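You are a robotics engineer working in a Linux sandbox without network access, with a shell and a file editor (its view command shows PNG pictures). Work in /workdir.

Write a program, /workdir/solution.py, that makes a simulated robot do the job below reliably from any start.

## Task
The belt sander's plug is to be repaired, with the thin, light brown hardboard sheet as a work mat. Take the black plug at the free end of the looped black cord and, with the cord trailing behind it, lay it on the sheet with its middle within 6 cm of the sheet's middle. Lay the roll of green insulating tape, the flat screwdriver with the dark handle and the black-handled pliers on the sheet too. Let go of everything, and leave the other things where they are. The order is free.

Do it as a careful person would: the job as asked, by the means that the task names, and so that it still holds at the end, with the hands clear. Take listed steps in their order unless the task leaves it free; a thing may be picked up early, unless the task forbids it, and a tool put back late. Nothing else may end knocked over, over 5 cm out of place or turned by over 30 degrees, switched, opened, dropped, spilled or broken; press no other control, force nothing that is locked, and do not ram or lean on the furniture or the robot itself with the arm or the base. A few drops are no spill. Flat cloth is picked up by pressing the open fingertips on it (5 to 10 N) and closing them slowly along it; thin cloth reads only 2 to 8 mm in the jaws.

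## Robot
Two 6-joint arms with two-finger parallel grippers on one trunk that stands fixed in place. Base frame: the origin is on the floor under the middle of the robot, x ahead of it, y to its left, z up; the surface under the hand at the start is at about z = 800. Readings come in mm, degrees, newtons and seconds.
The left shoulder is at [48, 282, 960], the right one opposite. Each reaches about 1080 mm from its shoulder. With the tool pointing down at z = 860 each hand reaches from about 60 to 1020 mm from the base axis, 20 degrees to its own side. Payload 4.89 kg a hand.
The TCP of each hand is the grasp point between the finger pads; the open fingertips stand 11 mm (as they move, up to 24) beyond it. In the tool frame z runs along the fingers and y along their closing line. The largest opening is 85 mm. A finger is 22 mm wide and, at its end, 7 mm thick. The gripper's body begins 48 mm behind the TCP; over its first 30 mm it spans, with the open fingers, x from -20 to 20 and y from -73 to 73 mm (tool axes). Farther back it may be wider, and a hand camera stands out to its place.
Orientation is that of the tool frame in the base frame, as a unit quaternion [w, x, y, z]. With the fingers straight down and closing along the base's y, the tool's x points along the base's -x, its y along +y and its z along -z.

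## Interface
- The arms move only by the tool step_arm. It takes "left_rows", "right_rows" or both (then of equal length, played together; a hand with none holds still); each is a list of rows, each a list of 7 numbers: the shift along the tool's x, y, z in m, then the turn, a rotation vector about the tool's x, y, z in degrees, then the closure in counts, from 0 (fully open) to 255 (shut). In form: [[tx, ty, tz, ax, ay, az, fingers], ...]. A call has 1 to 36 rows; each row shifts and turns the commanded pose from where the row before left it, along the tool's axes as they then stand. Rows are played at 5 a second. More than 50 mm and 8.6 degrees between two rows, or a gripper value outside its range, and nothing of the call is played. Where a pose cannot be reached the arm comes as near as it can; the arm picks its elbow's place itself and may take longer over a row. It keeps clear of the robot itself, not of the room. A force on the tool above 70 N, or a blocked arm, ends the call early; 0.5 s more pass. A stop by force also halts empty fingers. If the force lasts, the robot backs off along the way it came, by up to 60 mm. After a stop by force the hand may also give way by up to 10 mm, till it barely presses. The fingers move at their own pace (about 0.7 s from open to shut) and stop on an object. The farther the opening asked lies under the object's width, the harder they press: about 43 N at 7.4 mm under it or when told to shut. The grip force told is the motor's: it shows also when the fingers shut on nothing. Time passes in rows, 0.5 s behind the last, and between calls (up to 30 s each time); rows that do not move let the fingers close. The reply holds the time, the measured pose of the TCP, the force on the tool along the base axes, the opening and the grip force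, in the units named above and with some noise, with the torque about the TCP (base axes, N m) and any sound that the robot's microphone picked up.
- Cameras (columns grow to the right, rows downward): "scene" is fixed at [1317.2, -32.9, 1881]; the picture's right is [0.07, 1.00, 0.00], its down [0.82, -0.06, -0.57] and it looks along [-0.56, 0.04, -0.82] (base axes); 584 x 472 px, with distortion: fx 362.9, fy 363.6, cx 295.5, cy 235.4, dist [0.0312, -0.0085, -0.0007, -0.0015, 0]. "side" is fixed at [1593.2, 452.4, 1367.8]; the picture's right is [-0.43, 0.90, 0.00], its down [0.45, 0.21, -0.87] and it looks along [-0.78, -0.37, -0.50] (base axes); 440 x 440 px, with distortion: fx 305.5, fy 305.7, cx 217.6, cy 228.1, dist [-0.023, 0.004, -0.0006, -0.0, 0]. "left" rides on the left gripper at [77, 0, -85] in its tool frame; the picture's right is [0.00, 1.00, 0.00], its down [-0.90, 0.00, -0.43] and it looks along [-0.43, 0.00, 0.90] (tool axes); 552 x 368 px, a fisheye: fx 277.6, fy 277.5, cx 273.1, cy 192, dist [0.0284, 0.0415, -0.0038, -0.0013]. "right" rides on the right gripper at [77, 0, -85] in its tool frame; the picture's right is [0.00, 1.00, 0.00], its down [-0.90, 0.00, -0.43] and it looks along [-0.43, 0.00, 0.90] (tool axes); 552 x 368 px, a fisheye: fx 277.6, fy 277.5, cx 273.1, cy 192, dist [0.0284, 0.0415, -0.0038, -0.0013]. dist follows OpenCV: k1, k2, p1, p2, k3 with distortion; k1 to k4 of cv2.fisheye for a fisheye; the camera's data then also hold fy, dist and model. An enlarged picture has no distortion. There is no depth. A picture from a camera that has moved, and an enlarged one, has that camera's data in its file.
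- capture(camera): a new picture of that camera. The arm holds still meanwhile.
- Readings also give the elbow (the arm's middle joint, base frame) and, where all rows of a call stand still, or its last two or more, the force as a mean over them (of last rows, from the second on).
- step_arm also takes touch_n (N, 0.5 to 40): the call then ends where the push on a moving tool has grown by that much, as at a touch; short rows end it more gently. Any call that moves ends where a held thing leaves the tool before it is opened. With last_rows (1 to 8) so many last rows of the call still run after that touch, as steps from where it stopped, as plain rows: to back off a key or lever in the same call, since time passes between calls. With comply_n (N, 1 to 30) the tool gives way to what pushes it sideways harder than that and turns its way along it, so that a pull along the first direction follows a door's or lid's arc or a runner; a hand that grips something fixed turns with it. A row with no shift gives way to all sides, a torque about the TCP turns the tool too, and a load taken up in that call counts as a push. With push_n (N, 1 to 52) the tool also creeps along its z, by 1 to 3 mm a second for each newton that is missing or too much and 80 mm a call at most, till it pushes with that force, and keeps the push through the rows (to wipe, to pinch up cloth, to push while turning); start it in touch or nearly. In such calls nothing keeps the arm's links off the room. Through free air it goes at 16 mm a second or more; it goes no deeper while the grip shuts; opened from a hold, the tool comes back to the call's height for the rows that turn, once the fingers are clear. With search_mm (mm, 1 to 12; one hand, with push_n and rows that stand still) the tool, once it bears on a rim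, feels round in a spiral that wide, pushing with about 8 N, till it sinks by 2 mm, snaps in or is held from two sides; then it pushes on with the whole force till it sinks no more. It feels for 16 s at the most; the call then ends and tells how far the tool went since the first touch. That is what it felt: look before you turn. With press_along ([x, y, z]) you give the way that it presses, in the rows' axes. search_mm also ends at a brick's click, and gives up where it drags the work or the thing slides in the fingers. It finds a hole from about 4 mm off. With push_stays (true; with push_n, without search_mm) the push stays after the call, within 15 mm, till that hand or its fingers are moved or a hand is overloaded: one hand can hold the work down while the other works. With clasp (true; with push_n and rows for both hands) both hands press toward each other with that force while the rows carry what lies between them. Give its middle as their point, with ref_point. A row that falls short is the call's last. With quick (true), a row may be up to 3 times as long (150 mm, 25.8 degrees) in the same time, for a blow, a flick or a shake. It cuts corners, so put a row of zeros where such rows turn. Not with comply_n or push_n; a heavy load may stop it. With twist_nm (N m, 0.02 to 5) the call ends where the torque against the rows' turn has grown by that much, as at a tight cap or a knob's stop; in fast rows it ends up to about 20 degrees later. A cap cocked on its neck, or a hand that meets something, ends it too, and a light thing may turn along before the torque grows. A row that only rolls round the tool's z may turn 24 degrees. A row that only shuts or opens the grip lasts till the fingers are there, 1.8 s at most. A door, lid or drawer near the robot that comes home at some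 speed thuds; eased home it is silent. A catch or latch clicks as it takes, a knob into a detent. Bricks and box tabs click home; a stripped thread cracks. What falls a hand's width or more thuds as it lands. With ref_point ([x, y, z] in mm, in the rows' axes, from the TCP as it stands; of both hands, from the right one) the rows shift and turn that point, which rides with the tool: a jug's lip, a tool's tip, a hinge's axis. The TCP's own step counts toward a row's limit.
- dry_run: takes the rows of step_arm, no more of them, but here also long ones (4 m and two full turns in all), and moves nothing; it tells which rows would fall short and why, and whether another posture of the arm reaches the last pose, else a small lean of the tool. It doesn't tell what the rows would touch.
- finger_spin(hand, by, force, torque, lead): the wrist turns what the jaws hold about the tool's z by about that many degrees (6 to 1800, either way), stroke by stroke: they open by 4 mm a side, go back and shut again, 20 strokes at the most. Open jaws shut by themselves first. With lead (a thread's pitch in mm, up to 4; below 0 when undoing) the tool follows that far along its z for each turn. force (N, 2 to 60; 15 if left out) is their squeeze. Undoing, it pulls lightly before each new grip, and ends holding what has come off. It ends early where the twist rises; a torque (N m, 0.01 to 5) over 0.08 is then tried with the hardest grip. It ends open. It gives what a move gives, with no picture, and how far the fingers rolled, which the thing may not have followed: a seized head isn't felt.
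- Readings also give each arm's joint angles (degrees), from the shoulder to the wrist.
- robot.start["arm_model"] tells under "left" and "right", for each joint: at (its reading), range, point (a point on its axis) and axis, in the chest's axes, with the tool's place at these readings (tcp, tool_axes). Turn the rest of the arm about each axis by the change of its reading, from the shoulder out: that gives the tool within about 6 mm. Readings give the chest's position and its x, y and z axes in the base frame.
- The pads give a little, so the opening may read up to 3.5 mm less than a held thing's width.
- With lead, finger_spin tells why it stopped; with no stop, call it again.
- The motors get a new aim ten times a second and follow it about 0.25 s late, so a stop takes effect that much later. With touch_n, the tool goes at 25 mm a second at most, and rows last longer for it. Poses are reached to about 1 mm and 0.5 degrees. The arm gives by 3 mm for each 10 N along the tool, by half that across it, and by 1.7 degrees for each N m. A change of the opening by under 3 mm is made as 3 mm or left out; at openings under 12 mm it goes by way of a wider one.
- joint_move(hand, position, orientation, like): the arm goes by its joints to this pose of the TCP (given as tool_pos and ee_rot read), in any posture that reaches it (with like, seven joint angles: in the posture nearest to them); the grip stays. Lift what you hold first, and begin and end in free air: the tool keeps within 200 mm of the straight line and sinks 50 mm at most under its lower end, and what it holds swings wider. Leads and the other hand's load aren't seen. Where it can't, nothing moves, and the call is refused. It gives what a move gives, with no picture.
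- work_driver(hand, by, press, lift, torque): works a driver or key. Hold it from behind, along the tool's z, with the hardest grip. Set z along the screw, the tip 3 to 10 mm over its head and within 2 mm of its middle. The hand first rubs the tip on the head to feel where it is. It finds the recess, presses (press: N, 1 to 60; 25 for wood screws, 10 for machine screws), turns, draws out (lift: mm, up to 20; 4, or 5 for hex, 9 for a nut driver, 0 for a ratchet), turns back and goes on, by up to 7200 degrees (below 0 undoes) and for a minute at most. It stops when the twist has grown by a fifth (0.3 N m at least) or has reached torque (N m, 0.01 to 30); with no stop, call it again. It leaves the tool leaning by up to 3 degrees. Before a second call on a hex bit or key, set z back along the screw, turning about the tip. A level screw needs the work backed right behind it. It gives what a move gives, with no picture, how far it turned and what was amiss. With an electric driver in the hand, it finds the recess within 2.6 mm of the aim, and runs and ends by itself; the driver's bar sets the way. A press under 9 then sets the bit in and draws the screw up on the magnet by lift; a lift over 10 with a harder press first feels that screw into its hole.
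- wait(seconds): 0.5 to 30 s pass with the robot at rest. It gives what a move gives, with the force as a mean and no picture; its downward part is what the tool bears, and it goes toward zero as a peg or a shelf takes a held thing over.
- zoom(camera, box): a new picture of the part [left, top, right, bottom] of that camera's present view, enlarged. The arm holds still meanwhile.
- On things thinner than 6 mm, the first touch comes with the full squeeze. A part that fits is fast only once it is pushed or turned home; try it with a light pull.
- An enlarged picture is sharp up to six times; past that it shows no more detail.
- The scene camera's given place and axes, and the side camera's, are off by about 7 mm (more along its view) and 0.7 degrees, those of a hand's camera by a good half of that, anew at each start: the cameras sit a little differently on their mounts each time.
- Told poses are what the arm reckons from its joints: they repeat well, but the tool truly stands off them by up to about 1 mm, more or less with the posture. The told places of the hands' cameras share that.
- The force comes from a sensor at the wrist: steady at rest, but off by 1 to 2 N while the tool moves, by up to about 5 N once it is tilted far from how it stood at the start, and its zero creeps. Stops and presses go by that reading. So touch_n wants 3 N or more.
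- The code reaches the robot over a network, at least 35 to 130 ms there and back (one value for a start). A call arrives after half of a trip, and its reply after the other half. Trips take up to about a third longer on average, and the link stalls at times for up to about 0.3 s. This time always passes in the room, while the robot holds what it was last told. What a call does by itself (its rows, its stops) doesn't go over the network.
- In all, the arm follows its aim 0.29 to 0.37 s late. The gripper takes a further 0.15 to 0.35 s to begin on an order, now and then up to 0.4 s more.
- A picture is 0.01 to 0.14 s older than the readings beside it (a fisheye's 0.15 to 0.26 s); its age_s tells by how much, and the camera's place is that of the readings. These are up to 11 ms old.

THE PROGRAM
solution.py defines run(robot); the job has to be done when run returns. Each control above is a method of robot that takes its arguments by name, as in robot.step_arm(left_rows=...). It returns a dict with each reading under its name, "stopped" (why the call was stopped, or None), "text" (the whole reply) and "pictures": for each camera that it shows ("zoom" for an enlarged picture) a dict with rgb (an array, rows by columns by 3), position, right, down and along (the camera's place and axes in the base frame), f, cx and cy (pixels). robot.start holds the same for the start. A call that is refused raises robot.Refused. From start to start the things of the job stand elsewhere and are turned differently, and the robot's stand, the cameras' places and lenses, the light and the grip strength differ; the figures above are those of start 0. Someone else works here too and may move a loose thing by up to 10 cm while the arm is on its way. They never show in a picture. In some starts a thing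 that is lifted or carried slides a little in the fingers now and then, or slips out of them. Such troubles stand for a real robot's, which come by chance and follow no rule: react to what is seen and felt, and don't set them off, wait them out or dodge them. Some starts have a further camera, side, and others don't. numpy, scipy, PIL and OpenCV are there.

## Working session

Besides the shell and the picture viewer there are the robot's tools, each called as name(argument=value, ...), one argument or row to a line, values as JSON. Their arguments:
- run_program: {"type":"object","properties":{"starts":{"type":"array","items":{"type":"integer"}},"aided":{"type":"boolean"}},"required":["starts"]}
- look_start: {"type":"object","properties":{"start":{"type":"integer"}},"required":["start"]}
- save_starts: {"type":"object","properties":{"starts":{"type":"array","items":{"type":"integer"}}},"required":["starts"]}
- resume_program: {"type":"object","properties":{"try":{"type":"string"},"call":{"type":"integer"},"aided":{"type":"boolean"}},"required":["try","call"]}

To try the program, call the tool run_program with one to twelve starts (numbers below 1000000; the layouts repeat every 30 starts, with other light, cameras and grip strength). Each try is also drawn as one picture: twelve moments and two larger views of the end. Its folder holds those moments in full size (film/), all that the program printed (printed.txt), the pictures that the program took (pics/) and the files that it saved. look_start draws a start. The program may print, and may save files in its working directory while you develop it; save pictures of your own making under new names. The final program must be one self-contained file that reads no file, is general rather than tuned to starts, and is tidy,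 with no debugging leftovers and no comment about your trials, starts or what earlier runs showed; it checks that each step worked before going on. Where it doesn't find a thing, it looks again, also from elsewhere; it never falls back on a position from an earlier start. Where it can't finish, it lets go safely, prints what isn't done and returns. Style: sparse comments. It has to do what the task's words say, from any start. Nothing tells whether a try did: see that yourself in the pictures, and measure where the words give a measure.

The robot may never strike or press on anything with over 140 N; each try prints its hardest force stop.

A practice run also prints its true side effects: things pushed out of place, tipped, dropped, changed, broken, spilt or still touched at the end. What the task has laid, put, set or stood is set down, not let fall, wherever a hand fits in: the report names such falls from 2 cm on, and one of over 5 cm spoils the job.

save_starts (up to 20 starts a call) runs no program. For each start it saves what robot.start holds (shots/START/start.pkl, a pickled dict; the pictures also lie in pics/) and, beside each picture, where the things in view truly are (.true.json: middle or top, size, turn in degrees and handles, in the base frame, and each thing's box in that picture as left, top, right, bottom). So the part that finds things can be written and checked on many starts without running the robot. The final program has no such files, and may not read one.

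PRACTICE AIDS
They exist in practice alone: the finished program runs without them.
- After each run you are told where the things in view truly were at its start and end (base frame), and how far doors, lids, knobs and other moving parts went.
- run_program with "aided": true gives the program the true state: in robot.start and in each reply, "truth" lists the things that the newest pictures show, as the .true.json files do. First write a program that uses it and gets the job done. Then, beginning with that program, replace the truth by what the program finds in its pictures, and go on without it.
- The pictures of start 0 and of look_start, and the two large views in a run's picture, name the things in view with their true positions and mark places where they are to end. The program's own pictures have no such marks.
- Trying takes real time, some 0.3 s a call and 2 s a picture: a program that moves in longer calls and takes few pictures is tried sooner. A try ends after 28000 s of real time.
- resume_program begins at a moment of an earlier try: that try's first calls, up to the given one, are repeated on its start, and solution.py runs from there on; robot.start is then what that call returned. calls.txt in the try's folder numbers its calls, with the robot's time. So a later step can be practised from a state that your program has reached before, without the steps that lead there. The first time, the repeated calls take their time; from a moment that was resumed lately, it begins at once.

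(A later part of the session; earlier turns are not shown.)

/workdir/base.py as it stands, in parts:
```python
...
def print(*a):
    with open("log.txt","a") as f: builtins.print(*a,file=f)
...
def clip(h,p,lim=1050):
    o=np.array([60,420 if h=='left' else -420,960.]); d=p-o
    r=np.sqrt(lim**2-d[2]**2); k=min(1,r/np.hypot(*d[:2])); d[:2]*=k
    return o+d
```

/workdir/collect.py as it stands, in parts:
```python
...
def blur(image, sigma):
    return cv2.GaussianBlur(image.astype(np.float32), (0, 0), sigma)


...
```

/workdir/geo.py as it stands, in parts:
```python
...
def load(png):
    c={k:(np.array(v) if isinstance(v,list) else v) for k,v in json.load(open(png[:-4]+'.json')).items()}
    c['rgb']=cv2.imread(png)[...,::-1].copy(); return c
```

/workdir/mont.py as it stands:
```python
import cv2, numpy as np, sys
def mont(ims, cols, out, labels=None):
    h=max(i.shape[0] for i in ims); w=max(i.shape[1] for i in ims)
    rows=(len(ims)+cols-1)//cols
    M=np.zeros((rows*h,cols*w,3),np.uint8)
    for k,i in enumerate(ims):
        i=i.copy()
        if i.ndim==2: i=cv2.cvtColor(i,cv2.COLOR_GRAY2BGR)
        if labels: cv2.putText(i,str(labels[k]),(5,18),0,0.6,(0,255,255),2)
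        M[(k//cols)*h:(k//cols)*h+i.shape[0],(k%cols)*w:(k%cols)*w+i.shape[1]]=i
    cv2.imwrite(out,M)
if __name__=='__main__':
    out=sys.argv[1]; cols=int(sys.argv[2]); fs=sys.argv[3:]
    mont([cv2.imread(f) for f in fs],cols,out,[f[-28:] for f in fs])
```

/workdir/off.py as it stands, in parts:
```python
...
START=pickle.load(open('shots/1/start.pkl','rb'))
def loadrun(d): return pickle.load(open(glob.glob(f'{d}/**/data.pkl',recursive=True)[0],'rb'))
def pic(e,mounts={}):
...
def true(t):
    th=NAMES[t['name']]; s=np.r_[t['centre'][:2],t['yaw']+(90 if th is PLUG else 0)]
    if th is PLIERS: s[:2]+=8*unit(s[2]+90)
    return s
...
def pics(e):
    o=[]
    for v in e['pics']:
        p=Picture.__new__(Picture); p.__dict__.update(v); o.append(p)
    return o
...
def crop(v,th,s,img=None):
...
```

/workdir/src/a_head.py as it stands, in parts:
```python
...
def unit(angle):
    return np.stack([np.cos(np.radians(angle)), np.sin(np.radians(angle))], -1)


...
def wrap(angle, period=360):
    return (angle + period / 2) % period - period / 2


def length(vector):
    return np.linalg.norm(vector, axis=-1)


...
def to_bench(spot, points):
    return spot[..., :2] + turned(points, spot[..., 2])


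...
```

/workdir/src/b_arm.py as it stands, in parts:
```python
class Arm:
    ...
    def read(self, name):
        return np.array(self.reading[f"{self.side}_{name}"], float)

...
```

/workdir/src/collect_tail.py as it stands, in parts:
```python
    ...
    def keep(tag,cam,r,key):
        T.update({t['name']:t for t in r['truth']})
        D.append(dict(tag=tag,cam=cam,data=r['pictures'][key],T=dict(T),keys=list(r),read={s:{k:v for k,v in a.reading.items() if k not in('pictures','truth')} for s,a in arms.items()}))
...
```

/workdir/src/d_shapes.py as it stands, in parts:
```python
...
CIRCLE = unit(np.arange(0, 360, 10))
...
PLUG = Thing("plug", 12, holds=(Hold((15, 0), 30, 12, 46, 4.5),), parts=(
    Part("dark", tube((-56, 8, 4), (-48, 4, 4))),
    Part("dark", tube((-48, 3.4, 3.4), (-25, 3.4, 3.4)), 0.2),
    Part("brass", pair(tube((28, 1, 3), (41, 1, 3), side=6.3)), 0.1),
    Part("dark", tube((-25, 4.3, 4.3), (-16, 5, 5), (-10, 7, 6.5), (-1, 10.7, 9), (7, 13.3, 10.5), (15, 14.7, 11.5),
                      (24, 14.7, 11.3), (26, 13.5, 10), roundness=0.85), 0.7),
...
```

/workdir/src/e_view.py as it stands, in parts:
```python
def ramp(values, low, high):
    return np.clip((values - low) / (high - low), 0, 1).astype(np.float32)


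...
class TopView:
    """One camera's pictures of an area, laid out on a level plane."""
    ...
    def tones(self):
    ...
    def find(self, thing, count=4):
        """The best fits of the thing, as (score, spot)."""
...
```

run_program(
  starts=[3,7,10,13,14,15,16,18,19,30,41,47],
  aided=true,
)

```text
start 3: the program ran to its end; ended at 238 s after 98 calls; force stops 0; side effects: none; picture: runs/015_start3/film.png
truly, at the start (base frame, mm): belt sander plug middle [907.0, -407.0, 812.0], turned -18.0 degrees; hardboard panel middle [878.0, 3.0, 802.0], turned 175.0 degrees; insulating tape middle [696.0, 392.0, 809.0], turned -92.0 degrees; flat screwdriver middle [496.0, 164.0, 813.0], turned 119.0 degrees; pliers middle [983.0, 408.0, 808.0], turned 56.0 degrees; short mitred rail middle [584.0, 569.0, 819.0], turned -172.0 degrees; short mitred rail middle [580.0, 573.0, 806.0], turned -172.0 degrees
truly, at the end (base frame, mm): belt sander plug middle [877.0, 1.0, 816.0], turned -24.0 degrees; hardboard panel middle [878.0, 3.0, 802.0], turned 175.0 degrees; insulating tape middle [952.0, 90.0, 813.0], turned -96.0 degrees; flat screwdriver middle [968.0, -43.0, 817.0], turned 44.0 degrees; pliers middle [793.0, 41.0, 812.0], turned 55.0 degrees; knotty offcut middle [310.0, -450.0, 806.0], turned 90.0 degrees; short mitred rail middle [584.0, 569.0, 819.0], turned -172.0 degrees; short mitred rail middle [580.0, 573.0, 806.0], turned -172.0 degrees; brad nailer middle [586.0, -771.0, 826.0], turned 0.0 degrees; claw hammer middle [276.0, 663.0, 813.0], turned 90.0 degrees; nailer trigger middle [573.0, -737.0, 829.0], slid to -0.0 (shut 0.0, open 7.0); plain offcut middle [310.0, -800.0, 807.0], turned 90.0 degrees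; marker cap middle [691.0, -558.0, 809.0], turned -7.0 degrees; marker pen middle [699.0, -625.0, 808.0], turned -7.0 degrees; front paper clamp middle [669.0, 710.0, 819.0], turned to -0.0 degrees (shut 0.0, open 70.0); safety tip middle [710.0, -682.0, 823.0], slid to -0.0 (shut 0.0, open 5.0)
truly, parts that move: nailer trigger slides from 0 (shut) to 7 (open) mm: -0 at the start, -0 to -0 on the way, -0 at the end; safety tip slides from 0 (shut) to 5 (open) mm: -0 at the start, -0 to -0 on the way, -0 at the end; front paper clamp turns from 0 (shut) to 70 (open) degrees: -0 at the start, -0 to -0 on the way, -0 at the end; sheet sander switch slides from 0 (shut) to 10 (open) mm: 0 at the start, 0 to 0 on the way, 0 at the end; nailer magazine slides from 0 (shut) to 140 (open) mm: 0 at the start, 0 to 0 on the way, 0 at the end
Everything lies on the sheet.

start 7: the program ran to its end; ended at 226 s after 97 calls; force stops 0; side effects: none; picture: runs/015_start7/film.png
truly, at the start (base frame, mm): belt sander plug middle [907.0, -507.0, 812.0], turned -18.0 degrees; hardboard panel middle [738.0, -117.0, 802.0], turned 170.0 degrees; insulating tape middle [530.0, 239.0, 809.0], turned 119.0 degrees; flat screwdriver middle [313.0, -56.0, 813.0], turned 167.0 degrees; pliers middle [977.0, 444.0, 808.0], turned 86.0 degrees; short mitred rail middle [584.0, 469.0, 819.0], turned -172.0 degrees; short mitred rail middle [580.0, 473.0, 806.0], turned -172.0 degrees
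truly, at the end (base frame, mm): belt sander plug middle [734.0, -116.0, 816.0], turned -19.0 degrees; hardboard panel middle [738.0, -117.0, 802.0], turned 170.0 degrees; insulating tape middle [827.0, -44.0, 813.0], turned 119.0 degrees; flat screwdriver middle [844.0, -162.0, 817.0], turned -132.0 degrees; pliers middle [625.0, -58.0, 812.0], turned 85.0 degrees; knotty offcut middle [310.0, -550.0, 806.0], turned 90.0 degrees; claw hammer middle [276.0, 563.0, 813.0], turned 90.0 degrees; short mitred rail middle [584.0, 469.0, 819.0], turned -172.0 degrees; short mitred rail middle [580.0, 473.0, 806.0], turned -172.0 degrees; front paper clamp middle [669.0, 610.0, 819.0], turned to -0.0 degrees (shut 0.0, open 70.0); sheet sander middle [725.0, 720.0, 883.0], turned -128.0 degrees; marker cap middle [692.0, -658.0, 809.0], turned -4.0 degrees; belt sander cord middle [734.0, -500.0, 811.0]; brad nailer middle [586.0, -871.0, 826.0], turned 0.0 degrees; nailer trigger middle [573.0, -837.0, 829.0], slid to -0.0 (shut 0.0, open 7.0)
truly, parts that move: front paper clamp turns from 0 (shut) to 70 (open) degrees: -0 at the start, -0 to -0 on the way, -0 at the end; safety tip slides from 0 (shut) to 5 (open) mm: -0 at the start, -0 to -0 on the way, -0 at the end; rear paper clamp turns from 0 (shut) to 70 (open) degrees: -0 at the start, -0 to -0 on the way, -0 at the end; sheet sander switch slides from 0 (shut) to 10 (open) mm: 0 at the start, 0 to 0 on the way, 0 at the end; nailer magazine slides from 0 (shut) to 140 (open) mm: 0 at the start, 0 to 0 on the way, 0 at the end; nailer trigger slides from 0 (shut) to 7 (open) mm: -0 at the start, -0 to -0 on the way, -0 at the end
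Everything lies on the sheet.

start 10: the program ran to its end; ended at 236 s after 98 calls; force stops 0; side effects: none; picture: runs/015_start10/film.png
truly, at the start (base frame, mm): belt sander plug middle [907.0, -407.0, 812.0], turned -18.0 degrees; hardboard panel middle [912.0, 38.0, 802.0], turned 93.0 degrees; insulating tape middle [537.0, 421.0, 809.0], turned -145.0 degrees; flat screwdriver middle [327.0, 65.0, 813.0], turned -168.0 degrees; pliers middle [784.0, 373.0, 808.0], turned 100.0 degrees; short mitred rail middle [584.0, 569.0, 819.0], turned -172.0 degrees; short mitred rail middle [580.0, 573.0, 806.0], turned -172.0 degrees; pencil middle [761.0, 541.0, 804.0], turned 103.0 degrees
truly, at the end (base frame, mm): belt sander plug middle [903.0, 38.0, 816.0], turned -26.0 degrees; hardboard panel middle [912.0, 38.0, 802.0], turned 93.0 degrees; insulating tape middle [805.0, 97.0, 813.0], turned -144.0 degrees; flat screwdriver middle [925.0, -125.0, 817.0], turned -168.0 degrees; pliers middle [884.0, 180.0, 812.0], turned 159.0 degrees; knotty offcut middle [310.0, -450.0, 806.0], turned 90.0 degrees; short mitred rail middle [584.0, 569.0, 819.0], turned -172.0 degrees; short mitred rail middle [580.0, 573.0, 806.0], turned -172.0 degrees; brad nailer middle [586.0, -771.0, 826.0], turned 0.0 degrees; claw hammer middle [276.0, 663.0, 813.0], turned 90.0 degrees; nailer trigger middle [573.0, -737.0, 829.0], slid to -0.0 (shut 0.0, open 7.0); plain offcut middle [310.0, -800.0, 807.0], turned 90.0 degrees; marker cap middle [691.0, -558.0, 809.0], turned -4.0 degrees; marker pen middle [700.0, -625.0, 808.0], turned -4.0 degrees; front paper clamp middle [669.0, 710.0, 819.0], turned to -0.0 degrees (shut 0.0, open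 70.0); safety tip middle [710.0, -682.0, 823.0], slid to -0.0 (shut 0.0, open 5.0)
truly, parts that move: nailer trigger slides from 0 (shut) to 7 (open) mm: -0 at the start, -0 to -0 on the way, -0 at the end; safety tip slides from 0 (shut) to 5 (open) mm: -0 at the start, -0 to -0 on the way, -0 at the end; front paper clamp turns from 0 (shut) to 70 (open) degrees: -0 at the start, -0 to -0 on the way, -0 at the end; nailer magazine slides from 0 (shut) to 140 (open) mm: 0 at the start, 0 to 0 on the way, 0 at the end; sheet sander switch slides from 0 (shut) to 10 (open) mm: 0 at the start, 0 to 0 on the way, 0 at the end
Everything lies on the sheet.

start 13: the program ran to its end; ended at 290 s after 136 calls; force stops 0; side effects: none; picture: runs/015_start13/film.png
truly, at the start (base frame, mm): belt sander plug middle [957.0, -407.0, 812.0], turned -18.0 degrees; hardboard panel middle [869.0, 40.0, 802.0], turned 177.0 degrees; insulating tape middle [747.0, 286.0, 809.0], turned 173.0 degrees; flat screwdriver middle [358.0, -176.0, 813.0], turned -126.0 degrees; pliers middle [1006.0, 316.0, 808.0], turned -70.0 degrees
truly, at the end (base frame, mm): belt sander plug middle [870.0, 38.0, 816.0], turned -21.0 degrees; hardboard panel middle [869.0, 40.0, 802.0], turned 177.0 degrees; insulating tape middle [733.0, 129.0, 813.0], turned 175.0 degrees; flat screwdriver middle [795.0, 70.0, 817.0], turned -126.0 degrees; pliers middle [967.0, 65.0, 812.0], turned -67.0 degrees; knotty offcut middle [360.0, -450.0, 806.0], turned 90.0 degrees; short mitred rail middle [634.0, 569.0, 819.0], turned -172.0 degrees; claw hammer middle [326.0, 663.0, 813.0], turned 90.0 degrees; short mitred rail middle [630.0, 573.0, 806.0], turned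 -172.0 degrees; plain offcut middle [360.0, -800.0, 807.0], turned 90.0 degrees; brad nailer middle [636.0, -771.0, 826.0], turned 0.0 degrees; nailer trigger middle [623.0, -737.0, 829.0], slid to -0.0 (shut 0.0, open 7.0)
truly, parts that move: nailer trigger slides from 0 (shut) to 7 (open) mm: -0 at the start, -0 to -0 on the way, -0 at the end; safety tip slides from 0 (shut) to 5 (open) mm: -0 at the start, -0 to -0 on the way, -0 at the end; nailer magazine slides from 0 (shut) to 140 (open) mm: 0 at the start, 0 to 0 on the way, 0 at the end; magazine catch slides from 0 (shut) to 4 (open) mm: -0 at the start, -0 to -0 on the way, -0 at the end; coupler sleeve slides from 0 (shut) to 5 (open) mm: -0 at the start, -0 to -0 on the way, -0 at the end; front paper clamp turns from 0 (shut) to 70 (open) degrees: -0 at the start, -0 to -0 on the way, -0 at the end
Setback with the plug: the plug is no longer under the hand.
Setback with the plug: a closer look does not show the plug.
Everything lies on the sheet.

start 14: the program ran to its end; ended at 292 s after 124 calls; force stops 0; side effects: none; picture: runs/015_start14/film.png
truly, at the start (base frame, mm): belt sander plug middle [907.0, -507.0, 812.0], turned -18.0 degrees; hardboard panel middle [783.0, -1.0, 802.0], turned 20.0 degrees; insulating tape middle [601.0, 303.0, 809.0], turned -19.0 degrees; flat screwdriver middle [379.0, 214.0, 813.0], turned 82.0 degrees; pliers middle [936.0, 469.0, 808.0], turned 165.0 degrees; short mitred rail middle [584.0, 469.0, 819.0], turned -172.0 degrees; short mitred rail middle [580.0, 473.0, 806.0], turned -172.0 degrees; pencil middle [761.0, 441.0, 804.0], turned 103.0 degrees; front paper clamp middle [669.0, 610.0, 819.0], turned to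 -0.0 degrees (shut 0.0, open 70.0); sheet sander switch middle [719.0, 713.0, 969.0], slid to 0.0 (shut 0.0, open 10.0)
truly, at the end (base frame, mm): belt sander plug middle [782.0, -4.0, 816.0], turned -19.0 degrees; hardboard panel middle [783.0, -1.0, 802.0], turned 20.0 degrees; insulating tape middle [675.0, 57.0, 813.0], turned 2.0 degrees; flat screwdriver middle [885.0, -77.0, 817.0], turned -152.0 degrees; pliers middle [856.0, 95.0, 812.0], turned 165.0 degrees; knotty offcut middle [310.0, -550.0, 806.0], turned 90.0 degrees; claw hammer middle [276.0, 563.0, 813.0], turned 90.0 degrees; short mitred rail middle [584.0, 469.0, 819.0], turned -172.0 degrees; short mitred rail middle [580.0, 473.0, 806.0], turned -172.0 degrees; front paper clamp middle [669.0, 610.0, 819.0], turned to -0.0 degrees (shut 0.0, open 70.0); sheet sander middle [725.0, 720.0, 883.0], turned -128.0 degrees; marker cap middle [692.0, -658.0, 809.0], turned -2.0 degrees; belt sander cord middle [741.0, -476.0, 811.0]; brad nailer middle [586.0, -871.0, 826.0], turned 0.0 degrees
truly, parts that move: front paper clamp turns from 0 (shut) to 70 (open) degrees: -0 at the start, -0 to -0 on the way, -0 at the end; sheet sander switch slides from 0 (shut) to 10 (open) mm: 0 at the start, 0 to 0 on the way, 0 at the end; safety tip slides from 0 (shut) to 5 (open) mm: -0 at the start, -0 to -0 on the way, -0 at the end; rear paper clamp turns from 0 (shut) to 70 (open) degrees: -0 at the start, -0 to -0 on the way, -0 at the end; nailer magazine slides from 0 (shut) to 140 (open) mm: 0 at the start, 0 to 0 on the way, 0 at the end; nailer trigger slides from 0 (shut) to 7 (open) mm: -0 at the start, -0 to -0 on the way, -0 at the end
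Setback with the tape: the left hand did not arrive: stopped in row 10 (left hand): the held thing left the tool; the commanded pose is now the measured one.
Setback with the screwdriver: the right hand did not arrive: stopped in row 12 (right hand): the held thing left the tool; the commanded pose is now the measured one.
Everything lies on the sheet.

start 15: the program ran to its end; ended at 235 s after 98 calls; force stops 0; side effects: none; picture: runs/015_start15/film.png
truly, at the start (base frame, mm): belt sander plug middle [957.0, -407.0, 812.0], turned -18.0 degrees; hardboard panel middle [800.0, 8.0, 802.0], turned -6.0 degrees; insulating tape middle [704.0, 384.0, 809.0], turned 30.0 degrees; flat screwdriver middle [360.0, -206.0, 813.0], turned -153.0 degrees; pliers middle [997.0, 385.0, 808.0], turned 98.0 degrees; short mitred rail middle [634.0, 569.0, 819.0], turned -172.0 degrees; short mitred rail middle [630.0, 573.0, 806.0], turned -172.0 degrees; pencil middle [811.0, 541.0, 804.0], turned 103.0 degrees
truly, at the end (base frame, mm): belt sander plug middle [799.0, 10.0, 816.0], turned -18.0 degrees; hardboard panel middle [800.0, 8.0, 802.0], turned -6.0 degrees; insulating tape middle [678.0, 112.0, 813.0], turned 30.0 degrees; flat screwdriver middle [705.0, 6.0, 817.0], turned 56.0 degrees; pliers middle [912.0, 38.0, 812.0], turned 98.0 degrees; knotty offcut middle [360.0, -450.0, 806.0], turned 90.0 degrees; short mitred rail middle [634.0, 569.0, 819.0], turned -172.0 degrees; claw hammer middle [326.0, 663.0, 813.0], turned 90.0 degrees; short mitred rail middle [630.0, 573.0, 806.0], turned -172.0 degrees; plain offcut middle [360.0, -800.0, 807.0], turned 90.0 degrees; brad nailer middle [636.0, -771.0, 826.0],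 turned 0.0 degrees; nailer trigger middle [623.0, -737.0, 829.0], slid to -0.0 (shut 0.0, open 7.0)
truly, parts that move: nailer trigger slides from 0 (shut) to 7 (open) mm: -0 at the start, -0 to -0 on the way, -0 at the end; safety tip slides from 0 (shut) to 5 (open) mm: -0 at the start, -0 to -0 on the way, -0 at the end; front paper clamp turns from 0 (shut) to 70 (open) degrees: -0 at the start, -0 to -0 on the way, -0 at the end; sheet sander switch slides from 0 (shut) to 10 (open) mm: 0 at the start, 0 to 0 on the way, 0 at the end; nailer magazine slides from 0 (shut) to 140 (open) mm: 0 at the start, 0 to 0 on the way, 0 at the end
Everything lies on the sheet.

start 16: the program ran to its end; ended at 245 s after 106 calls; force stops 0; side effects: none; picture: runs/015_start16/film.png
truly, at the start (base frame, mm): belt sander plug middle [907.0, -457.0, 812.0], turned -18.0 degrees; hardboard panel middle [804.0, -6.0, 802.0], turned 14.0 degrees; insulating tape middle [734.0, 296.0, 809.0], turned -147.0 degrees; flat screwdriver middle [425.0, 313.0, 813.0], turned 101.0 degrees; pliers middle [966.0, 379.0, 808.0], turned 119.0 degrees; short mitred rail middle [584.0, 519.0, 819.0], turned -172.0 degrees; short mitred rail middle [580.0, 523.0, 806.0], turned -172.0 degrees
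truly, at the end (base frame, mm): belt sander plug middle [806.0, -5.0, 816.0], turned -21.0 degrees; hardboard panel middle [804.0, -6.0, 802.0], turned 14.0 degrees; insulating tape middle [728.0, 67.0, 813.0], turned -146.0 degrees; flat screwdriver middle [641.0, -23.0, 817.0], turned 102.0 degrees; pliers middle [900.0, 75.0, 812.0], turned 149.0 degrees; knotty offcut middle [310.0, -500.0, 806.0], turned 90.0 degrees; short mitred rail middle [584.0, 519.0, 819.0], turned -172.0 degrees; short mitred rail middle [580.0, 523.0, 806.0], turned -172.0 degrees; claw hammer middle [276.0, 613.0, 813.0], turned 90.0 degrees; brad nailer middle [586.0, -821.0, 826.0], turned 0.0 degrees; nailer trigger middle [573.0, -787.0, 829.0], slid to -0.0 (shut 0.0, open 7.0); marker cap middle [692.0, -608.0, 809.0], turned -3.0 degrees; plain offcut middle [310.0, -850.0, 807.0], turned 90.0 degrees; marker pen middle [700.0, -675.0, 808.0], turned -4.0 degrees
truly, parts that move: nailer trigger slides from 0 (shut) to 7 (open) mm: -0 at the start, -0 to -0 on the way, -0 at the end; front paper clamp turns from 0 (shut) to 70 (open) degrees: -0 at the start, -0 to -0 on the way, -0 at the end; safety tip slides from 0 (shut) to 5 (open) mm: -0 at the start, -0 to -0 on the way, -0 at the end; nailer magazine slides from 0 (shut) to 140 (open) mm: 0 at the start, 0 to 0 on the way, 0 at the end
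Setback with the pliers: the left hand did not arrive: stopped in row 5 (left hand): the held thing left the tool; the commanded pose is now the measured one.
Everything lies on the sheet.

start 18: the program ran to its end; ended at 230 s after 102 calls; force stops 0; side effects: none; picture: runs/015_start18/film.png
truly, at the start (base frame, mm): belt sander plug middle [957.0, -457.0, 812.0], turned -18.0 degrees; hardboard panel middle [867.0, 66.0, 802.0], turned -22.0 degrees; insulating tape middle [773.0, 386.0, 809.0], turned 26.0 degrees; flat screwdriver middle [390.0, -57.0, 813.0], turned -16.0 degrees; pliers middle [1009.0, 525.0, 808.0], turned 1.0 degrees; short mitred rail middle [634.0, 519.0, 819.0], turned -172.0 degrees; short mitred rail middle [630.0, 523.0, 806.0], turned -172.0 degrees; pencil middle [811.0, 491.0, 804.0], turned 103.0 degrees; front paper clamp middle [719.0, 660.0, 819.0], turned to -0.0 degrees (shut 0.0, open 70.0); sheet sander switch middle [769.0, 763.0, 969.0], slid to 0.0 (shut 0.0, open 10.0); sheet sander middle [775.0, 770.0, 883.0], turned -128.0 degrees
truly, at the end (base frame, mm): belt sander plug middle [867.0, 65.0, 816.0], turned -21.0 degrees; hardboard panel middle [867.0, 66.0, 802.0], turned -22.0 degrees; insulating tape middle [700.0, 64.0, 813.0], turned 26.0 degrees; flat screwdriver middle [956.0, 5.0, 817.0], turned 44.0 degrees; pliers middle [820.0, 161.0, 812.0], turned 0.0 degrees; knotty offcut middle [360.0, -500.0, 806.0], turned 90.0 degrees; claw hammer middle [326.0, 613.0, 813.0], turned 90.0 degrees; short mitred rail middle [634.0, 519.0, 819.0], turned -172.0 degrees; short mitred rail middle [630.0, 523.0, 806.0], turned -172.0 degrees; plain offcut middle [360.0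, -850.0, 807.0], turned 90.0 degrees; brad nailer middle [636.0, -821.0, 826.0], turned 0.0 degrees; nailer trigger middle [623.0, -787.0, 829.0], slid to -0.0 (shut 0.0, open 7.0); front paper clamp middle [719.0, 660.0, 819.0], turned to -0.0 degrees (shut 0.0, open 70.0)
truly, parts that move: front paper clamp turns from 0 (shut) to 70 (open) degrees: -0 at the start, -0 to -0 on the way, -0 at the end; sheet sander switch slides from 0 (shut) to 10 (open) mm: 0 at the start, 0 to 0 on the way, 0 at the end; nailer trigger slides from 0 (shut) to 7 (open) mm: -0 at the start, -0 to -0 on the way, -0 at the end; safety tip slides from 0 (shut) to 5 (open) mm: -0 at the start, -0 to -0 on the way, -0 at the end; nailer magazine slides from 0 (shut) to 140 (open) mm: 0 at the start, 0 to 0 on the way, 0 at the end; rear paper clamp turns from 0 (shut) to 70 (open) degrees: -0 at the start, -0 to -0 on the way, -0 at the end
Everything lies on the sheet.

start 19: the program ran to its end; ended at 265 s after 117 calls; force stops 0; side effects: none; picture: runs/015_start19/film.png
truly, at the start (base frame, mm): belt sander plug middle [907.0, -407.0, 812.0], turned -18.0 degrees; hardboard panel middle [869.0, 68.0, 802.0], turned 85.0 degrees; insulating tape middle [685.0, 401.0, 809.0], turned 161.0 degrees; flat screwdriver middle [493.0, 71.0, 813.0], turned 149.0 degrees; pliers middle [882.0, 447.0, 808.0], turned 14.0 degrees; short mitred rail middle [584.0, 569.0, 819.0], turned -172.0 degrees; short mitred rail middle [580.0, 573.0, 806.0], turned -172.0 degrees
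truly, at the end (base frame, mm): belt sander plug middle [871.0, 67.0, 816.0], turned -25.0 degrees; hardboard panel middle [869.0, 68.0, 802.0], turned 85.0 degrees; insulating tape middle [777.0, 84.0, 813.0], turned 168.0 degrees; flat screwdriver middle [915.0, -5.0, 817.0], turned 60.0 degrees; pliers middle [855.0, 211.0, 812.0], turned 14.0 degrees; knotty offcut middle [310.0, -450.0, 806.0], turned 90.0 degrees; short mitred rail middle [584.0, 569.0, 819.0], turned -172.0 degrees; short mitred rail middle [580.0, 573.0, 806.0], turned -172.0 degrees; brad nailer middle [586.0, -771.0, 826.0], turned 0.0 degrees; claw hammer middle [276.0, 663.0, 813.0], turned 90.0 degrees; nailer trigger middle [573.0, -737.0, 829.0], slid to -0.0 (shut 0.0, open 7.0); plain offcut middle [310.0, -800.0, 807.0], turned 90.0 degrees; marker cap middle [692.0, -558.0, 809.0], turned -1.0 degrees; marker pen middle [700.0, -625.0, 808.0], turned -1.0 degrees; front paper clamp middle [669.0, 710.0, 819.0], turned to -0.0 degrees (shut 0.0, open 70.0); safety tip middle [710.0, -682.0, 823.0], slid to -0.0 (shut 0.0, open 5.0)
truly, parts that move: nailer trigger slides from 0 (shut) to 7 (open) mm: -0 at the start, -0 to -0 on the way, -0 at the end; safety tip slides from 0 (shut) to 5 (open) mm: -0 at the start, -0 to -0 on the way, -0 at the end; front paper clamp turns from 0 (shut) to 70 (open) degrees: -0 at the start, -0 to -0 on the way, -0 at the end; nailer magazine slides from 0 (shut) to 140 (open) mm: 0 at the start, 0 to 0 on the way, 0 at the end; sheet sander switch slides from 0 (shut) to 10 (open) mm: 0 at the start, 0 to 0 on the way, 0 at the end; rear paper clamp turns from 0 (shut) to 70 (open) degrees: -0 at the start, -0 to -0 on the way, -0 at the end
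Setback with the plug: the right hand did not arrive: stopped in row 5 (right hand): the held thing left the tool; the commanded pose is now the measured one.
Setback with the tape: the left hand did not arrive: stopped in row 10 (left hand): the held thing left the tool; the commanded pose is now the measured one.
Everything lies on the sheet.

start 30: the program ran to its end; ended at 245 s after 101 calls; force stops 0; side effects: none; picture: runs/015_start30/film.png
truly, at the start (base frame, mm): belt sander plug middle [907.0, -507.0, 812.0], turned -18.0 degrees; hardboard panel middle [803.0, -34.0, 802.0], turned 57.0 degrees; insulating tape middle [562.0, 301.0, 809.0], turned -2.0 degrees; flat screwdriver middle [310.0, 16.0, 813.0], turned 167.0 degrees; pliers middle [1011.0, 509.0, 808.0], turned 92.0 degrees; short mitred rail middle [584.0, 469.0, 819.0], turned -172.0 degrees; short mitred rail middle [580.0, 473.0, 806.0], turned -172.0 degrees
truly, at the end (base frame, mm): belt sander plug middle [806.0, -35.0, 815.0], turned -21.0 degrees; hardboard panel middle [803.0, -34.0, 802.0], turned 57.0 degrees; insulating tape middle [773.0, 86.0, 813.0], turned -5.0 degrees; flat screwdriver middle [850.0, -154.0, 817.0], turned 47.0 degrees; pliers middle [898.0, 60.0, 812.0], turned 113.0 degrees; knotty offcut middle [310.0, -550.0, 806.0], turned 90.0 degrees; claw hammer middle [276.0, 563.0, 813.0], turned 90.0 degrees; short mitred rail middle [584.0, 469.0, 819.0], turned -172.0 degrees; short mitred rail middle [580.0, 473.0, 806.0], turned -172.0 degrees; sheet sander switch middle [719.0, 713.0, 969.0], slid to 0.0 (shut 0.0, open 10.0); front paper clamp middle [669.0, 610.0, 819.0], turned to -0.0 degrees (shut 0.0,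 open 70.0); sheet sander middle [725.0, 720.0, 883.0], turned -128.0 degrees; marker cap middle [692.0, -658.0, 809.0], turned -1.0 degrees; brad nailer middle [586.0, -871.0, 826.0], turned 0.0 degrees
truly, parts that move: front paper clamp turns from 0 (shut) to 70 (open) degrees: -0 at the start, -0 to -0 on the way, -0 at the end; sheet sander switch slides from 0 (shut) to 10 (open) mm: 0 at the start, 0 to 0 on the way, 0 at the end; safety tip slides from 0 (shut) to 5 (open) mm: -0 at the start, -0 to -0 on the way, -0 at the end; rear paper clamp turns from 0 (shut) to 70 (open) degrees: -0 at the start, -0 to -0 on the way, -0 at the end; nailer magazine slides from 0 (shut) to 140 (open) mm: 0 at the start, 0 to 0 on the way, 0 at the end
Everything lies on the sheet.

start 41: the program ran to its end; ended at 237 s after 99 calls; force stops 0; side effects: none; picture: runs/015_start41/film.png
truly, at the start (base frame, mm): belt sander plug middle [957.0, -407.0, 812.0], turned -18.0 degrees; hardboard panel middle [762.0, 97.0, 802.0], turned -82.0 degrees; insulating tape middle [723.0, 450.0, 809.0], turned 79.0 degrees; flat screwdriver middle [468.0, -134.0, 813.0], turned -103.0 degrees; pliers middle [1025.0, 618.0, 808.0], turned 179.0 degrees; short mitred rail middle [634.0, 569.0, 819.0], turned -172.0 degrees; short mitred rail middle [630.0, 573.0, 806.0], turned -172.0 degrees; pencil middle [811.0, 541.0, 804.0], turned 103.0 degrees; front paper clamp middle [719.0, 710.0, 819.0], turned to -0.0 degrees (shut 0.0, open 70.0); sheet sander switch middle [769.0, 813.0, 969.0], slid to 0.0 (shut 0.0, open 10.0); belt sander cord middle [840.0, -481.0, 808.0]
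truly, at the end (base frame, mm): belt sander plug middle [762.0, 95.0, 816.0], turned -17.0 degrees; hardboard panel middle [762.0, 97.0, 802.0], turned -82.0 degrees; insulating tape middle [672.0, 155.0, 813.0], turned 78.0 degrees; flat screwdriver middle [837.0, 21.0, 817.0], turned -103.0 degrees; pliers middle [763.0, 251.0, 812.0], turned 179.0 degrees; knotty offcut middle [360.0, -450.0, 806.0], turned 90.0 degrees; short mitred rail middle [634.0, 569.0, 819.0], turned -172.0 degrees; claw hammer middle [326.0, 663.0, 813.0], turned 90.0 degrees; short mitred rail middle [630.0, 573.0, 806.0], turned -172.0 degrees; plain offcut middle [360.0, -800.0, 807.0], turned 90.0 degrees; brad nailer middle [636.0, -771.0, 826.0], turned 0.0 degrees; nailer trigger middle [623.0, -737.0, 829.0], slid to -0.0 (shut 0.0, open 7.0)
truly, parts that move: front paper clamp turns from 0 (shut) to 70 (open) degrees: -0 at the start, -0 to -0 on the way, -0 at the end; sheet sander switch slides from 0 (shut) to 10 (open) mm: 0 at the start, 0 to 0 on the way, 0 at the end; nailer trigger slides from 0 (shut) to 7 (open) mm: -0 at the start, -0 to -0 on the way, -0 at the end; safety tip slides from 0 (shut) to 5 (open) mm: -0 at the start, -0 to -0 on the way, -0 at the end; rear paper clamp turns from 0 (shut) to 70 (open) degrees: -0 at the start, -0 to -0 on the way, -0 at the end; nailer magazine slides from 0 (shut) to 140 (open) mm: 0 at the start, 0 to 0 on the way, 0 at the end
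Everything lies on the sheet.

start 47: the program ran to its end; ended at 236 s after 99 calls; force stops 0; side effects: none; picture: runs/015_start47/film.png
truly, at the start (base frame, mm): belt sander plug middle [957.0, -457.0, 812.0], turned -18.0 degrees; hardboard panel middle [876.0, 44.0, 802.0], turned -153.0 degrees; insulating tape middle [650.0, 390.0, 809.0], turned 86.0 degrees; flat screwdriver middle [492.0, 104.0, 813.0], turned 26.0 degrees; pliers middle [1041.0, 533.0, 808.0], turned 108.0 degrees; short mitred rail middle [634.0, 519.0, 819.0], turned -172.0 degrees; short mitred rail middle [630.0, 523.0, 806.0], turned -172.0 degrees; pencil middle [811.0, 491.0, 804.0], turned 103.0 degrees; front paper clamp middle [719.0, 660.0, 819.0], turned to -0.0 degrees (shut 0.0, open 70.0)
truly, at the end (base frame, mm): belt sander plug middle [877.0, 46.0, 816.0], turned -20.0 degrees; hardboard panel middle [876.0, 44.0, 802.0], turned -154.0 degrees; insulating tape middle [768.0, 89.0, 813.0], turned 85.0 degrees; flat screwdriver middle [997.0, -16.0, 817.0], turned 27.0 degrees; pliers middle [970.0, 138.0, 812.0], turned 115.0 degrees; knotty offcut middle [360.0, -500.0, 806.0], turned 90.0 degrees; claw hammer middle [326.0, 613.0, 813.0], turned 90.0 degrees; short mitred rail middle [634.0, 519.0, 819.0], turned -172.0 degrees; short mitred rail middle [630.0, 523.0, 806.0], turned -172.0 degrees; plain offcut middle [360.0, -850.0, 807.0], turned 90.0 degrees; brad nailer middle [636.0, -821.0, 826.0], turned 0.0 degrees; nailer trigger middle [623.0, -787.0, 829.0], slid to -0.0 (shut 0.0, open 7.0); front paper clamp middle [719.0, 660.0, 819.0], turned to -0.0 degrees (shut 0.0, open 70.0)
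truly, parts that move: front paper clamp turns from 0 (shut) to 70 (open) degrees: -0 at the start, -0 to -0 on the way, -0 at the end; safety tip slides from 0 (shut) to 5 (open) mm: -0 at the start, -0 to -0 on the way, -0 at the end; nailer magazine slides from 0 (shut) to 140 (open) mm: 0 at the start, 0 to 0 on the way, 0 at the end; sheet sander switch slides from 0 (shut) to 10 (open) mm: 0 at the start, 0 to 0 on the way, 0 at the end; rear paper clamp turns from 0 (shut) to 70 (open) degrees: -0 at the start, -0 to -0 on the way, -0 at the end; nailer trigger slides from 0 (shut) to 7 (open) mm: -0 at the start, -0 to -0 on the way, -0 at the end
Everything lies on the sheet.
```

```bash
cd /workdir; sort -n my/mem.txt | tail -1; python3 rep.py 015; grep -E "SEE plug|PLAN plug|PRINT|moved belt" runs/015_start13/log.txt | cut -c1-150 | head -30
```

```text
2004
start3 237.8 END plug off 2 plie 49 scre 32 tape 37 sheet moved [0. 0. 0.]
start7 226.0 END plug off 4 plie 37 scre 39 tape 41 sheet moved [0. 0. 0.]
start10 236.1 END plug off 9 plie 42 scre 35 tape 24 sheet moved [0. 0. 0.]
start13 67.5 SEE plug right 1 z1131 False 0.31/0.26 [ 502. -708.  228.] err
start13 77.2 SEE plug right 1 z948 False 0.33/0.26 [ 574. -769.   87.] err
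start13 83.9 SEE plug right 1 z1132 False 0.28/0.25 [ 574. -769.   87.] err
start13 90.7 SEE plug right 1 z1132 False 0.31/0.29 [ 501. -709.  229.] err
start13 94.2 SEE plug scene 1 z1515 False 0.42/0.00 [ 501. -709.  229.] err
start13 94.2 SEE plug side 1 z1375 False 0.12/0.04 [ 501. -709.  229.] err
start13 100.5 SEE plug right 1 z1132 False 0.21/0.19 [ 574. -781.   88.] err
start13 104.0 SEE plug scene 1 z1515 False 0.45/0.25 [ 574. -781.   88.] err
start13 104.0 SEE plug side 1 z1375 False 0.24/0.00 [ 574. -781.   88.] err
start13 108.1 SEE plug right 1 z1132 False 0.27/0.26 [ 574. -781.   88.] err
start13 112.2 SEE plug right 1 z1133 False 0.30/0.28 [ 574. -781.   88.] err
start13 290.4 END plug off 2 plie 39 scre 36 tape 48 sheet moved [0. 0. 0.]
start14 292.1 END plug off 3 plie 39 scre 34 tape 37 sheet moved [0. 0. 0.]
start15 235.3 END plug off 2 plie 37 scre 46 tape 37 sheet moved [0. 0. 0.]
start16 245.2 END plug off 2 plie 35 scre 32 tape 39 sheet moved [0. 0. 0.]
start18 230.4 END plug off 1 plie 43 scre 32 tape 34 sheet moved [0. 0. 0.]
start19 264.9 END plug off 2 plie 36 scre 47 tape 36 sheet moved [0. 0. 0.]
start30 245.2 END plug off 3 plie 43 scre 32 tape 38 sheet moved [0. 0. 0.]
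start41 236.4 END plug off 2 plie 49 scre 34 tape 47 sheet moved [0. 0. 0.]
start47 236.3 END plug off 2 plie 32 scre 32 tape 40 sheet moved [ 0.  0. -1.]
pliers high 0.80/0.00 | pliers low 0.70/0.00 | pliers near 0.69/0.00 | pliers survey 0.76/0.26 | plug high 0.34/0.32 | plug low 0.46/0.28 | plug near 0.45/0.45 | plug survey 0.50/0.51 | screwdriver high 0.59/0.39 | screwdriver low 0.56/0.27 | screwdriver near 0.78/0.28 | screwdriver survey 0.47/0.50 | sheet near 0.60/0.00 | sheet survey 0.87/0.19 | tape high 0.89/0.00 | tape low 0.82/0.00 | tape near 0.85/0.00 | tape survey 0.87/0.03
 35.0 SEE plug scene 6 z1515 True 0.50/0.48 [ 502. -708.  228.] err [-427.  339.  156.]
 67.5 SEE plug right 1 z1131 False 0.31/0.26 [ 502. -708.  228.] err 
 70.4 SEE plug scene 1 z1515 True 0.45/0.20 [ 499. -712.  229.] err [-431.  342.  157.]
 73.9 SEE plug right 1 z1133 True 0.34/0.32 [ 574. -769.   87.] err [-463.  252.   15.]
 73.9 PLAN plug right 30 [ 575. -758.  831.   87.    1.   12.] pitch/roll [12. -0.] goal [868.  39.  87.] bench 800.8
 77.2 SEE plug right 1 z948 False 0.33/0.26 [ 574. -769.   87.] err 
 77.2 PRINT Setback with the plug: the plug is no longer under the hand.
 83.9 SEE plug right 1 z1132 False 0.28/0.25 [ 574. -769.   87.] err 
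 87.2 SEE plug scene 1 z1515 True 0.46/0.24 [ 501. -709.  229.] err [-428.  340.  157.]
 90.7 SEE plug right 1 z1132 False 0.31/0.29 [ 501. -709.  229.] err 
 94.2 SEE plug scene 1 z1515 False 0.42/0.00 [ 501. -709.  229.] err 
 94.2 SEE plug side 1 z1375 False 0.12/0.04 [ 501. -709.  229.] err 
 98.1 SEE plug right 1 z1133 True 0.34/0.30 [ 574. -781.   88.] err [-474.  249.   16.]
100.5 SEE plug right 1 z1132 False 0.21/0.19 [ 574. -781.   88.] err 
104.0 SEE plug scene 1 z1515 False 0.45/0.25 [ 574. -781.   88.] err 
104.0 SEE plug side 1 z1375 False 0.24/0.00 [ 574. -781.   88.] err 
108.1 SEE plug right 1 z1132 False 0.27/0.26 [ 574. -781.   88.] err 
112.2 SEE plug right 1 z1133 False 0.30/0.28 [ 574. -781.   88.] err 
115.6 SEE plug scene 6 z1515 True 0.51/0.51 [ 957. -405.   71.] err [ 2.  1. -1.]
115.6 PRINT Setback with the plug: a closer look does not show the plug.
130.8 SEE plug right 1 z1124 True 0.53/0.17 [ 957. -407.   73.] err [ 0. -0.  1.]
130.8 PLAN plug right 30 [ 961. -396.  831.   73.    4.   11.] pitch/roll [12. -0.] goal [868.  39.  73.] bench 800.8
135.2 SEE plug right 1 z948 True 0.50/0.16 [ 956. -409.   72.] err [-2.  0.  0.]
149.0       moved belt sander plug [938.0, -284.0, 1392.0] -33.0 108
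156.7       moved belt sander plug [871.0, 40.0, 850.0] -17.0 87
158.5       moved belt sander plug [869.0, 40.0, 822.0] -17.0 87
160.7       moved belt sander plug [869.0, 39.0, 816.0] -17.0 87
170.9 SEE plug scene 1 z1515 True 0.80/0.10 [868.  38.  69.] err [-1.  0. -1.]
207.0 SEE plug scene 1 z1515 True 0.80/0.30 [868.  38.  69.] err [-0.  1. -1.]
241.0 SEE plug scene 1 z1515 True 0.79/0.30 [869.  38.  69.] err [-0.  0. -1.]
```

View /workdir/my/a.png

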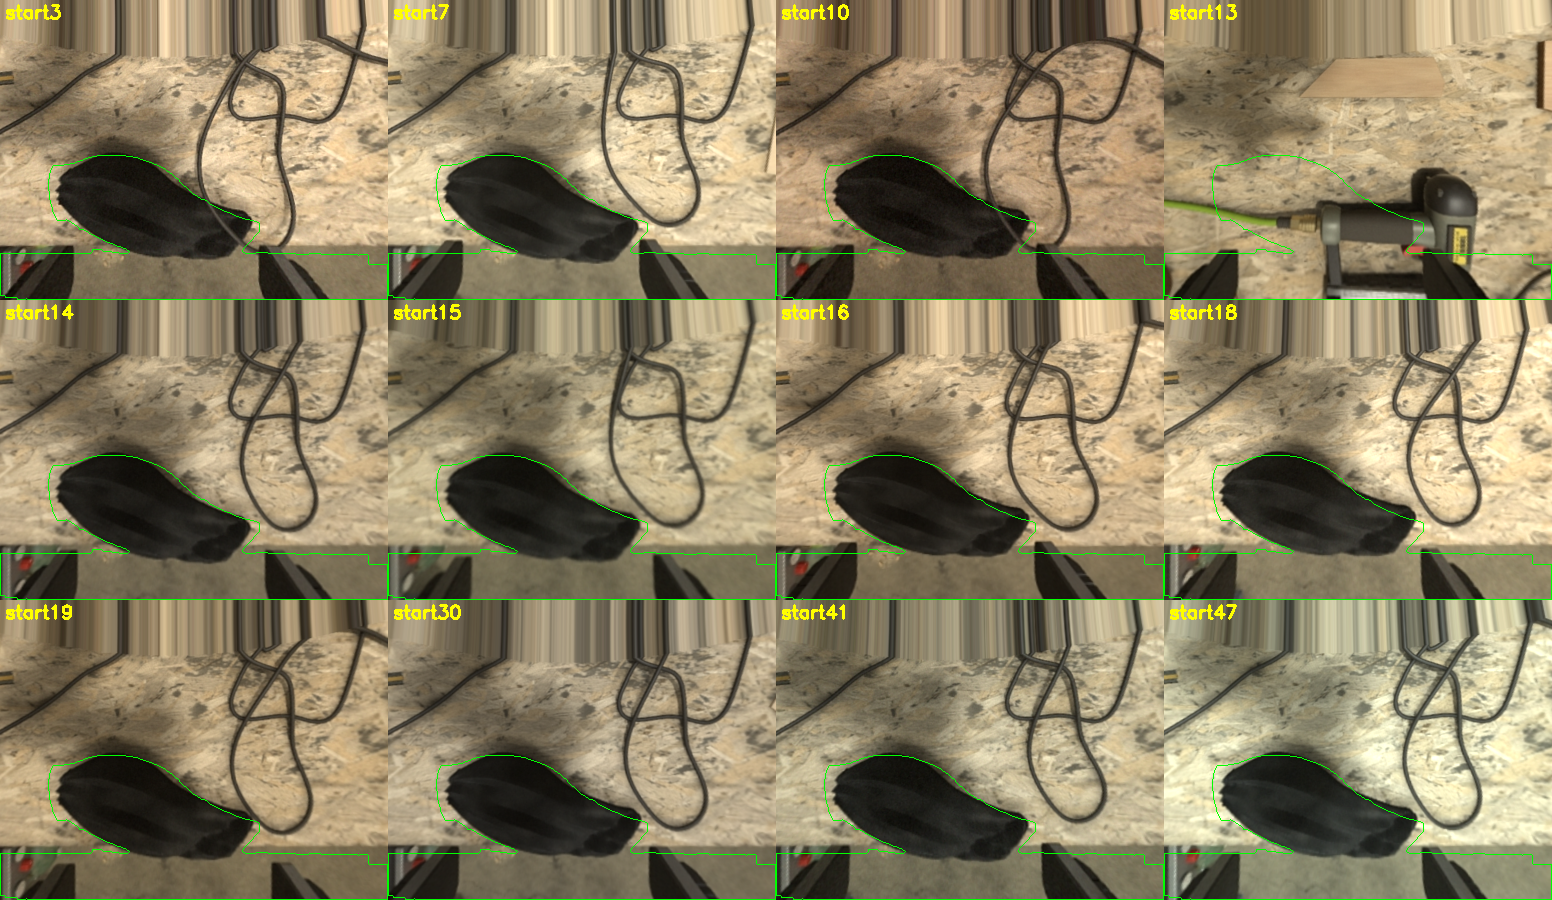

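```bash
cd /workdir && cat > t.py <<'E'
exec(open('off.py').read())
D=[e for e in loadrun('runs/015_start13') if e['thing']=='plug']
ims=[];lab=[]
for i in (0,3,4,15,16,17,18):
    e=D[i]; f=[]
    for a in e['areas']:
        v=TopView(pics(e),a,e['bench']+12); f+=[(s,p,v) for s,p in v.find(PLUG)]
    f.sort(key=lambda x:-x[0]); keep=[]
    for x in f:
        if all(length(x[1][:2]-k[1][:2])>20 for k in keep): keep.append(x)
    for s,p,v in keep[:6 if i==0 else 0 if i==15 else 1]:
        ims.append(crop(v,PLUG,p)); lab.append('     %s %s'%(e['pics'][0]['camera'],p.round()))
mont(ims,6,'my/a.png',lab)
E
python3 t.py
```

```text
(no output)
```

View /workdir/my/a.png

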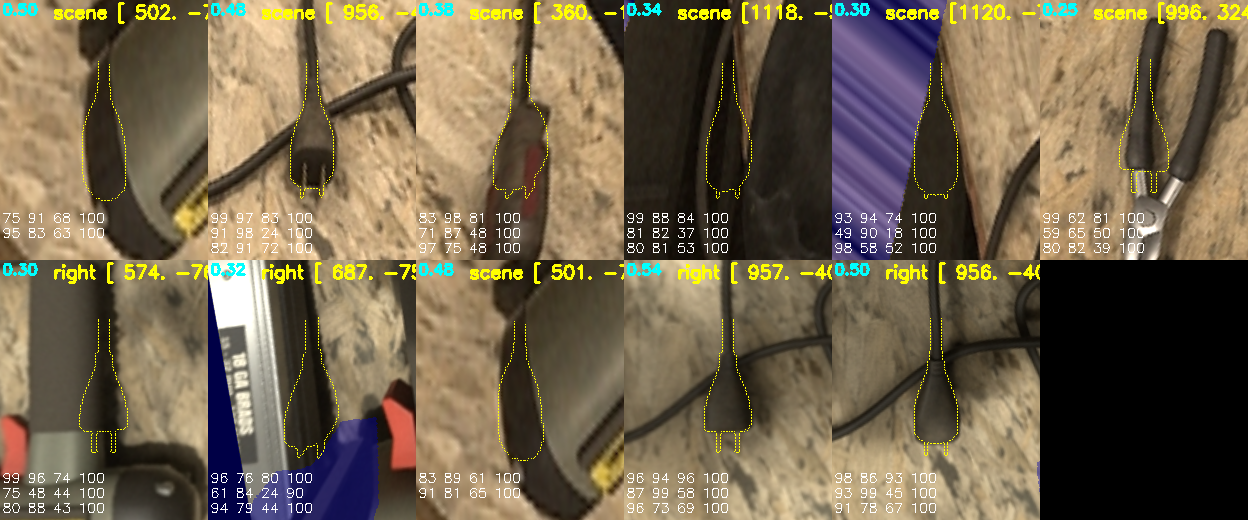

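```bash
cd /workdir && cat > cands.py <<'E'
exec(open('off.py').read())
from multiprocessing import Pool
def one(d):
    o='my/cand_%s.pkl'%d[5:]
    if os.path.exists(o) or not os.path.exists(d+'/data.pkl'): return
    out=[]
    for i,e in enumerate(loadrun(d)):
        if e['thing']!='plug': continue
        t=e['T']['belt sander plug']
        for a in e['areas']:
            v=TopView(pics(e),a,e['bench']+12+(4 if 814<t['centre'][2]<820 else 0))
            f=[(s,p) for s,p in v.find(PLUG) if s>0.2]
            if f: out.append(dict(run=d[5:],i=i,cam=e['pics'][0]['camera'],z=v.eye[2],n=len(e['areas']),f=f,true=true(t),tz=t['centre'][2],dark=v.tones['dark'].astype(np.float16),seen=v.seen,rgb=np.clip(v.rgb,0,255).astype(np.uint8),origin=v.places[:1,:1],pitch=v.pitch))
    pickle.dump(out,open(o,'wb'))
Pool(2).map(one,sorted(glob.glob('runs/01[2-9]_*')),1)
E
time python3 cands.py; cat > cord.py <<'E'
exec(open('off.py').read())
def view(c):
    v=TopView.__new__(TopView); v.places=c['origin']; v.pitch=c['pitch']; v.seen=c['seen']; v.__dict__['tones']={'dark':c['dark'].astype(np.float32)}; v.rgb=c['rgb'].astype(np.float32); return v
def cord(self,spot,steps=26,lo=0.2,hi=0.5):
    dark=blur(self.tones['dark'],1/self.pitch)
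    trails=np.array([[*to_bench(spot,[-28,0]),spot[2]+180,0,0]])
    for _ in range(steps):
        trails=(trails[:,None]+np.outer([0,-5,5,-11,11],[0,0,1,0,0])).reshape(-1,5)
        trails[:,:2]+=5*unit(trails[:,2])
        P=to_bench(trails[:,None],[[0,-8],[0,0],[0,8]])
        l,m,r=self.read(dark,P).T; s=self.read(self.seen,P).min(1)
        trails[:,3]+=ramp(m-np.maximum(l,r),lo,hi)*s; trails[:,4]+=s
        trails=trails[np.argsort(-trails[:,3]-1e-2*m,kind='stable')[:100]]
    return trails[0,3]/max(trails[0,4],8),trails[0,4]
def ring(self,spot):
    P=to_bench(spot,np.array([r*CIRCLE+[8,0] for r in (32,38,44)])); s=self.read(self.seen,P)
    return (ramp(self.read(self.tones['dark'],P),0.9,0.6)*s).sum()/(s.sum()+1e-3)
C=[c for f in sorted(glob.glob('my/cand_*.pkl')) for c in pickle.load(open(f,'rb'))]
R=[]
for c in C:
    v=view(c)
    for s,p in c['f']:
        d=length(p[:2]-c['true'][:2]); ok=d<15 and abs(wrap(p[2]-c['true'][2]))<25
        if ok and s<max(s2 for s2,p2 in c['f'] if length(p2[:2]-c['true'][:2])<15): continue
        R.append((ok,'fixed' if c['cam'][0]=='s' else 'high' if c['z']>230 else 'low',s,*cord(v,p),ring(v,p),c,p))
im=np.full((640,1000,3),255,np.uint8)
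for ok,k,s,co,n,ri,c,p in R:
    x=['fixed','high','low'].index(k)*330+int(s*320)
    for j,y in enumerate((co,ri)): cv2.circle(im,(x,int(310+320*j-300*y)),2,(0,160,0) if ok else (0,0,255),-1)
for i in range(3):
    for j in range(2): cv2.rectangle(im,(i*330,10+320*j),(i*330+320,310+320*j),(0,0,0))
cv2.imwrite('my/a.png',im); print(len(R),sum(r[0] for r in R))
E
time python3 cord.py
```

```text
1005 210
real	5m28.345s
user	10m17.634s
sys	0m2.446s

real	0m6.569s
user	0m6.479s
sys	0m0.252s
```

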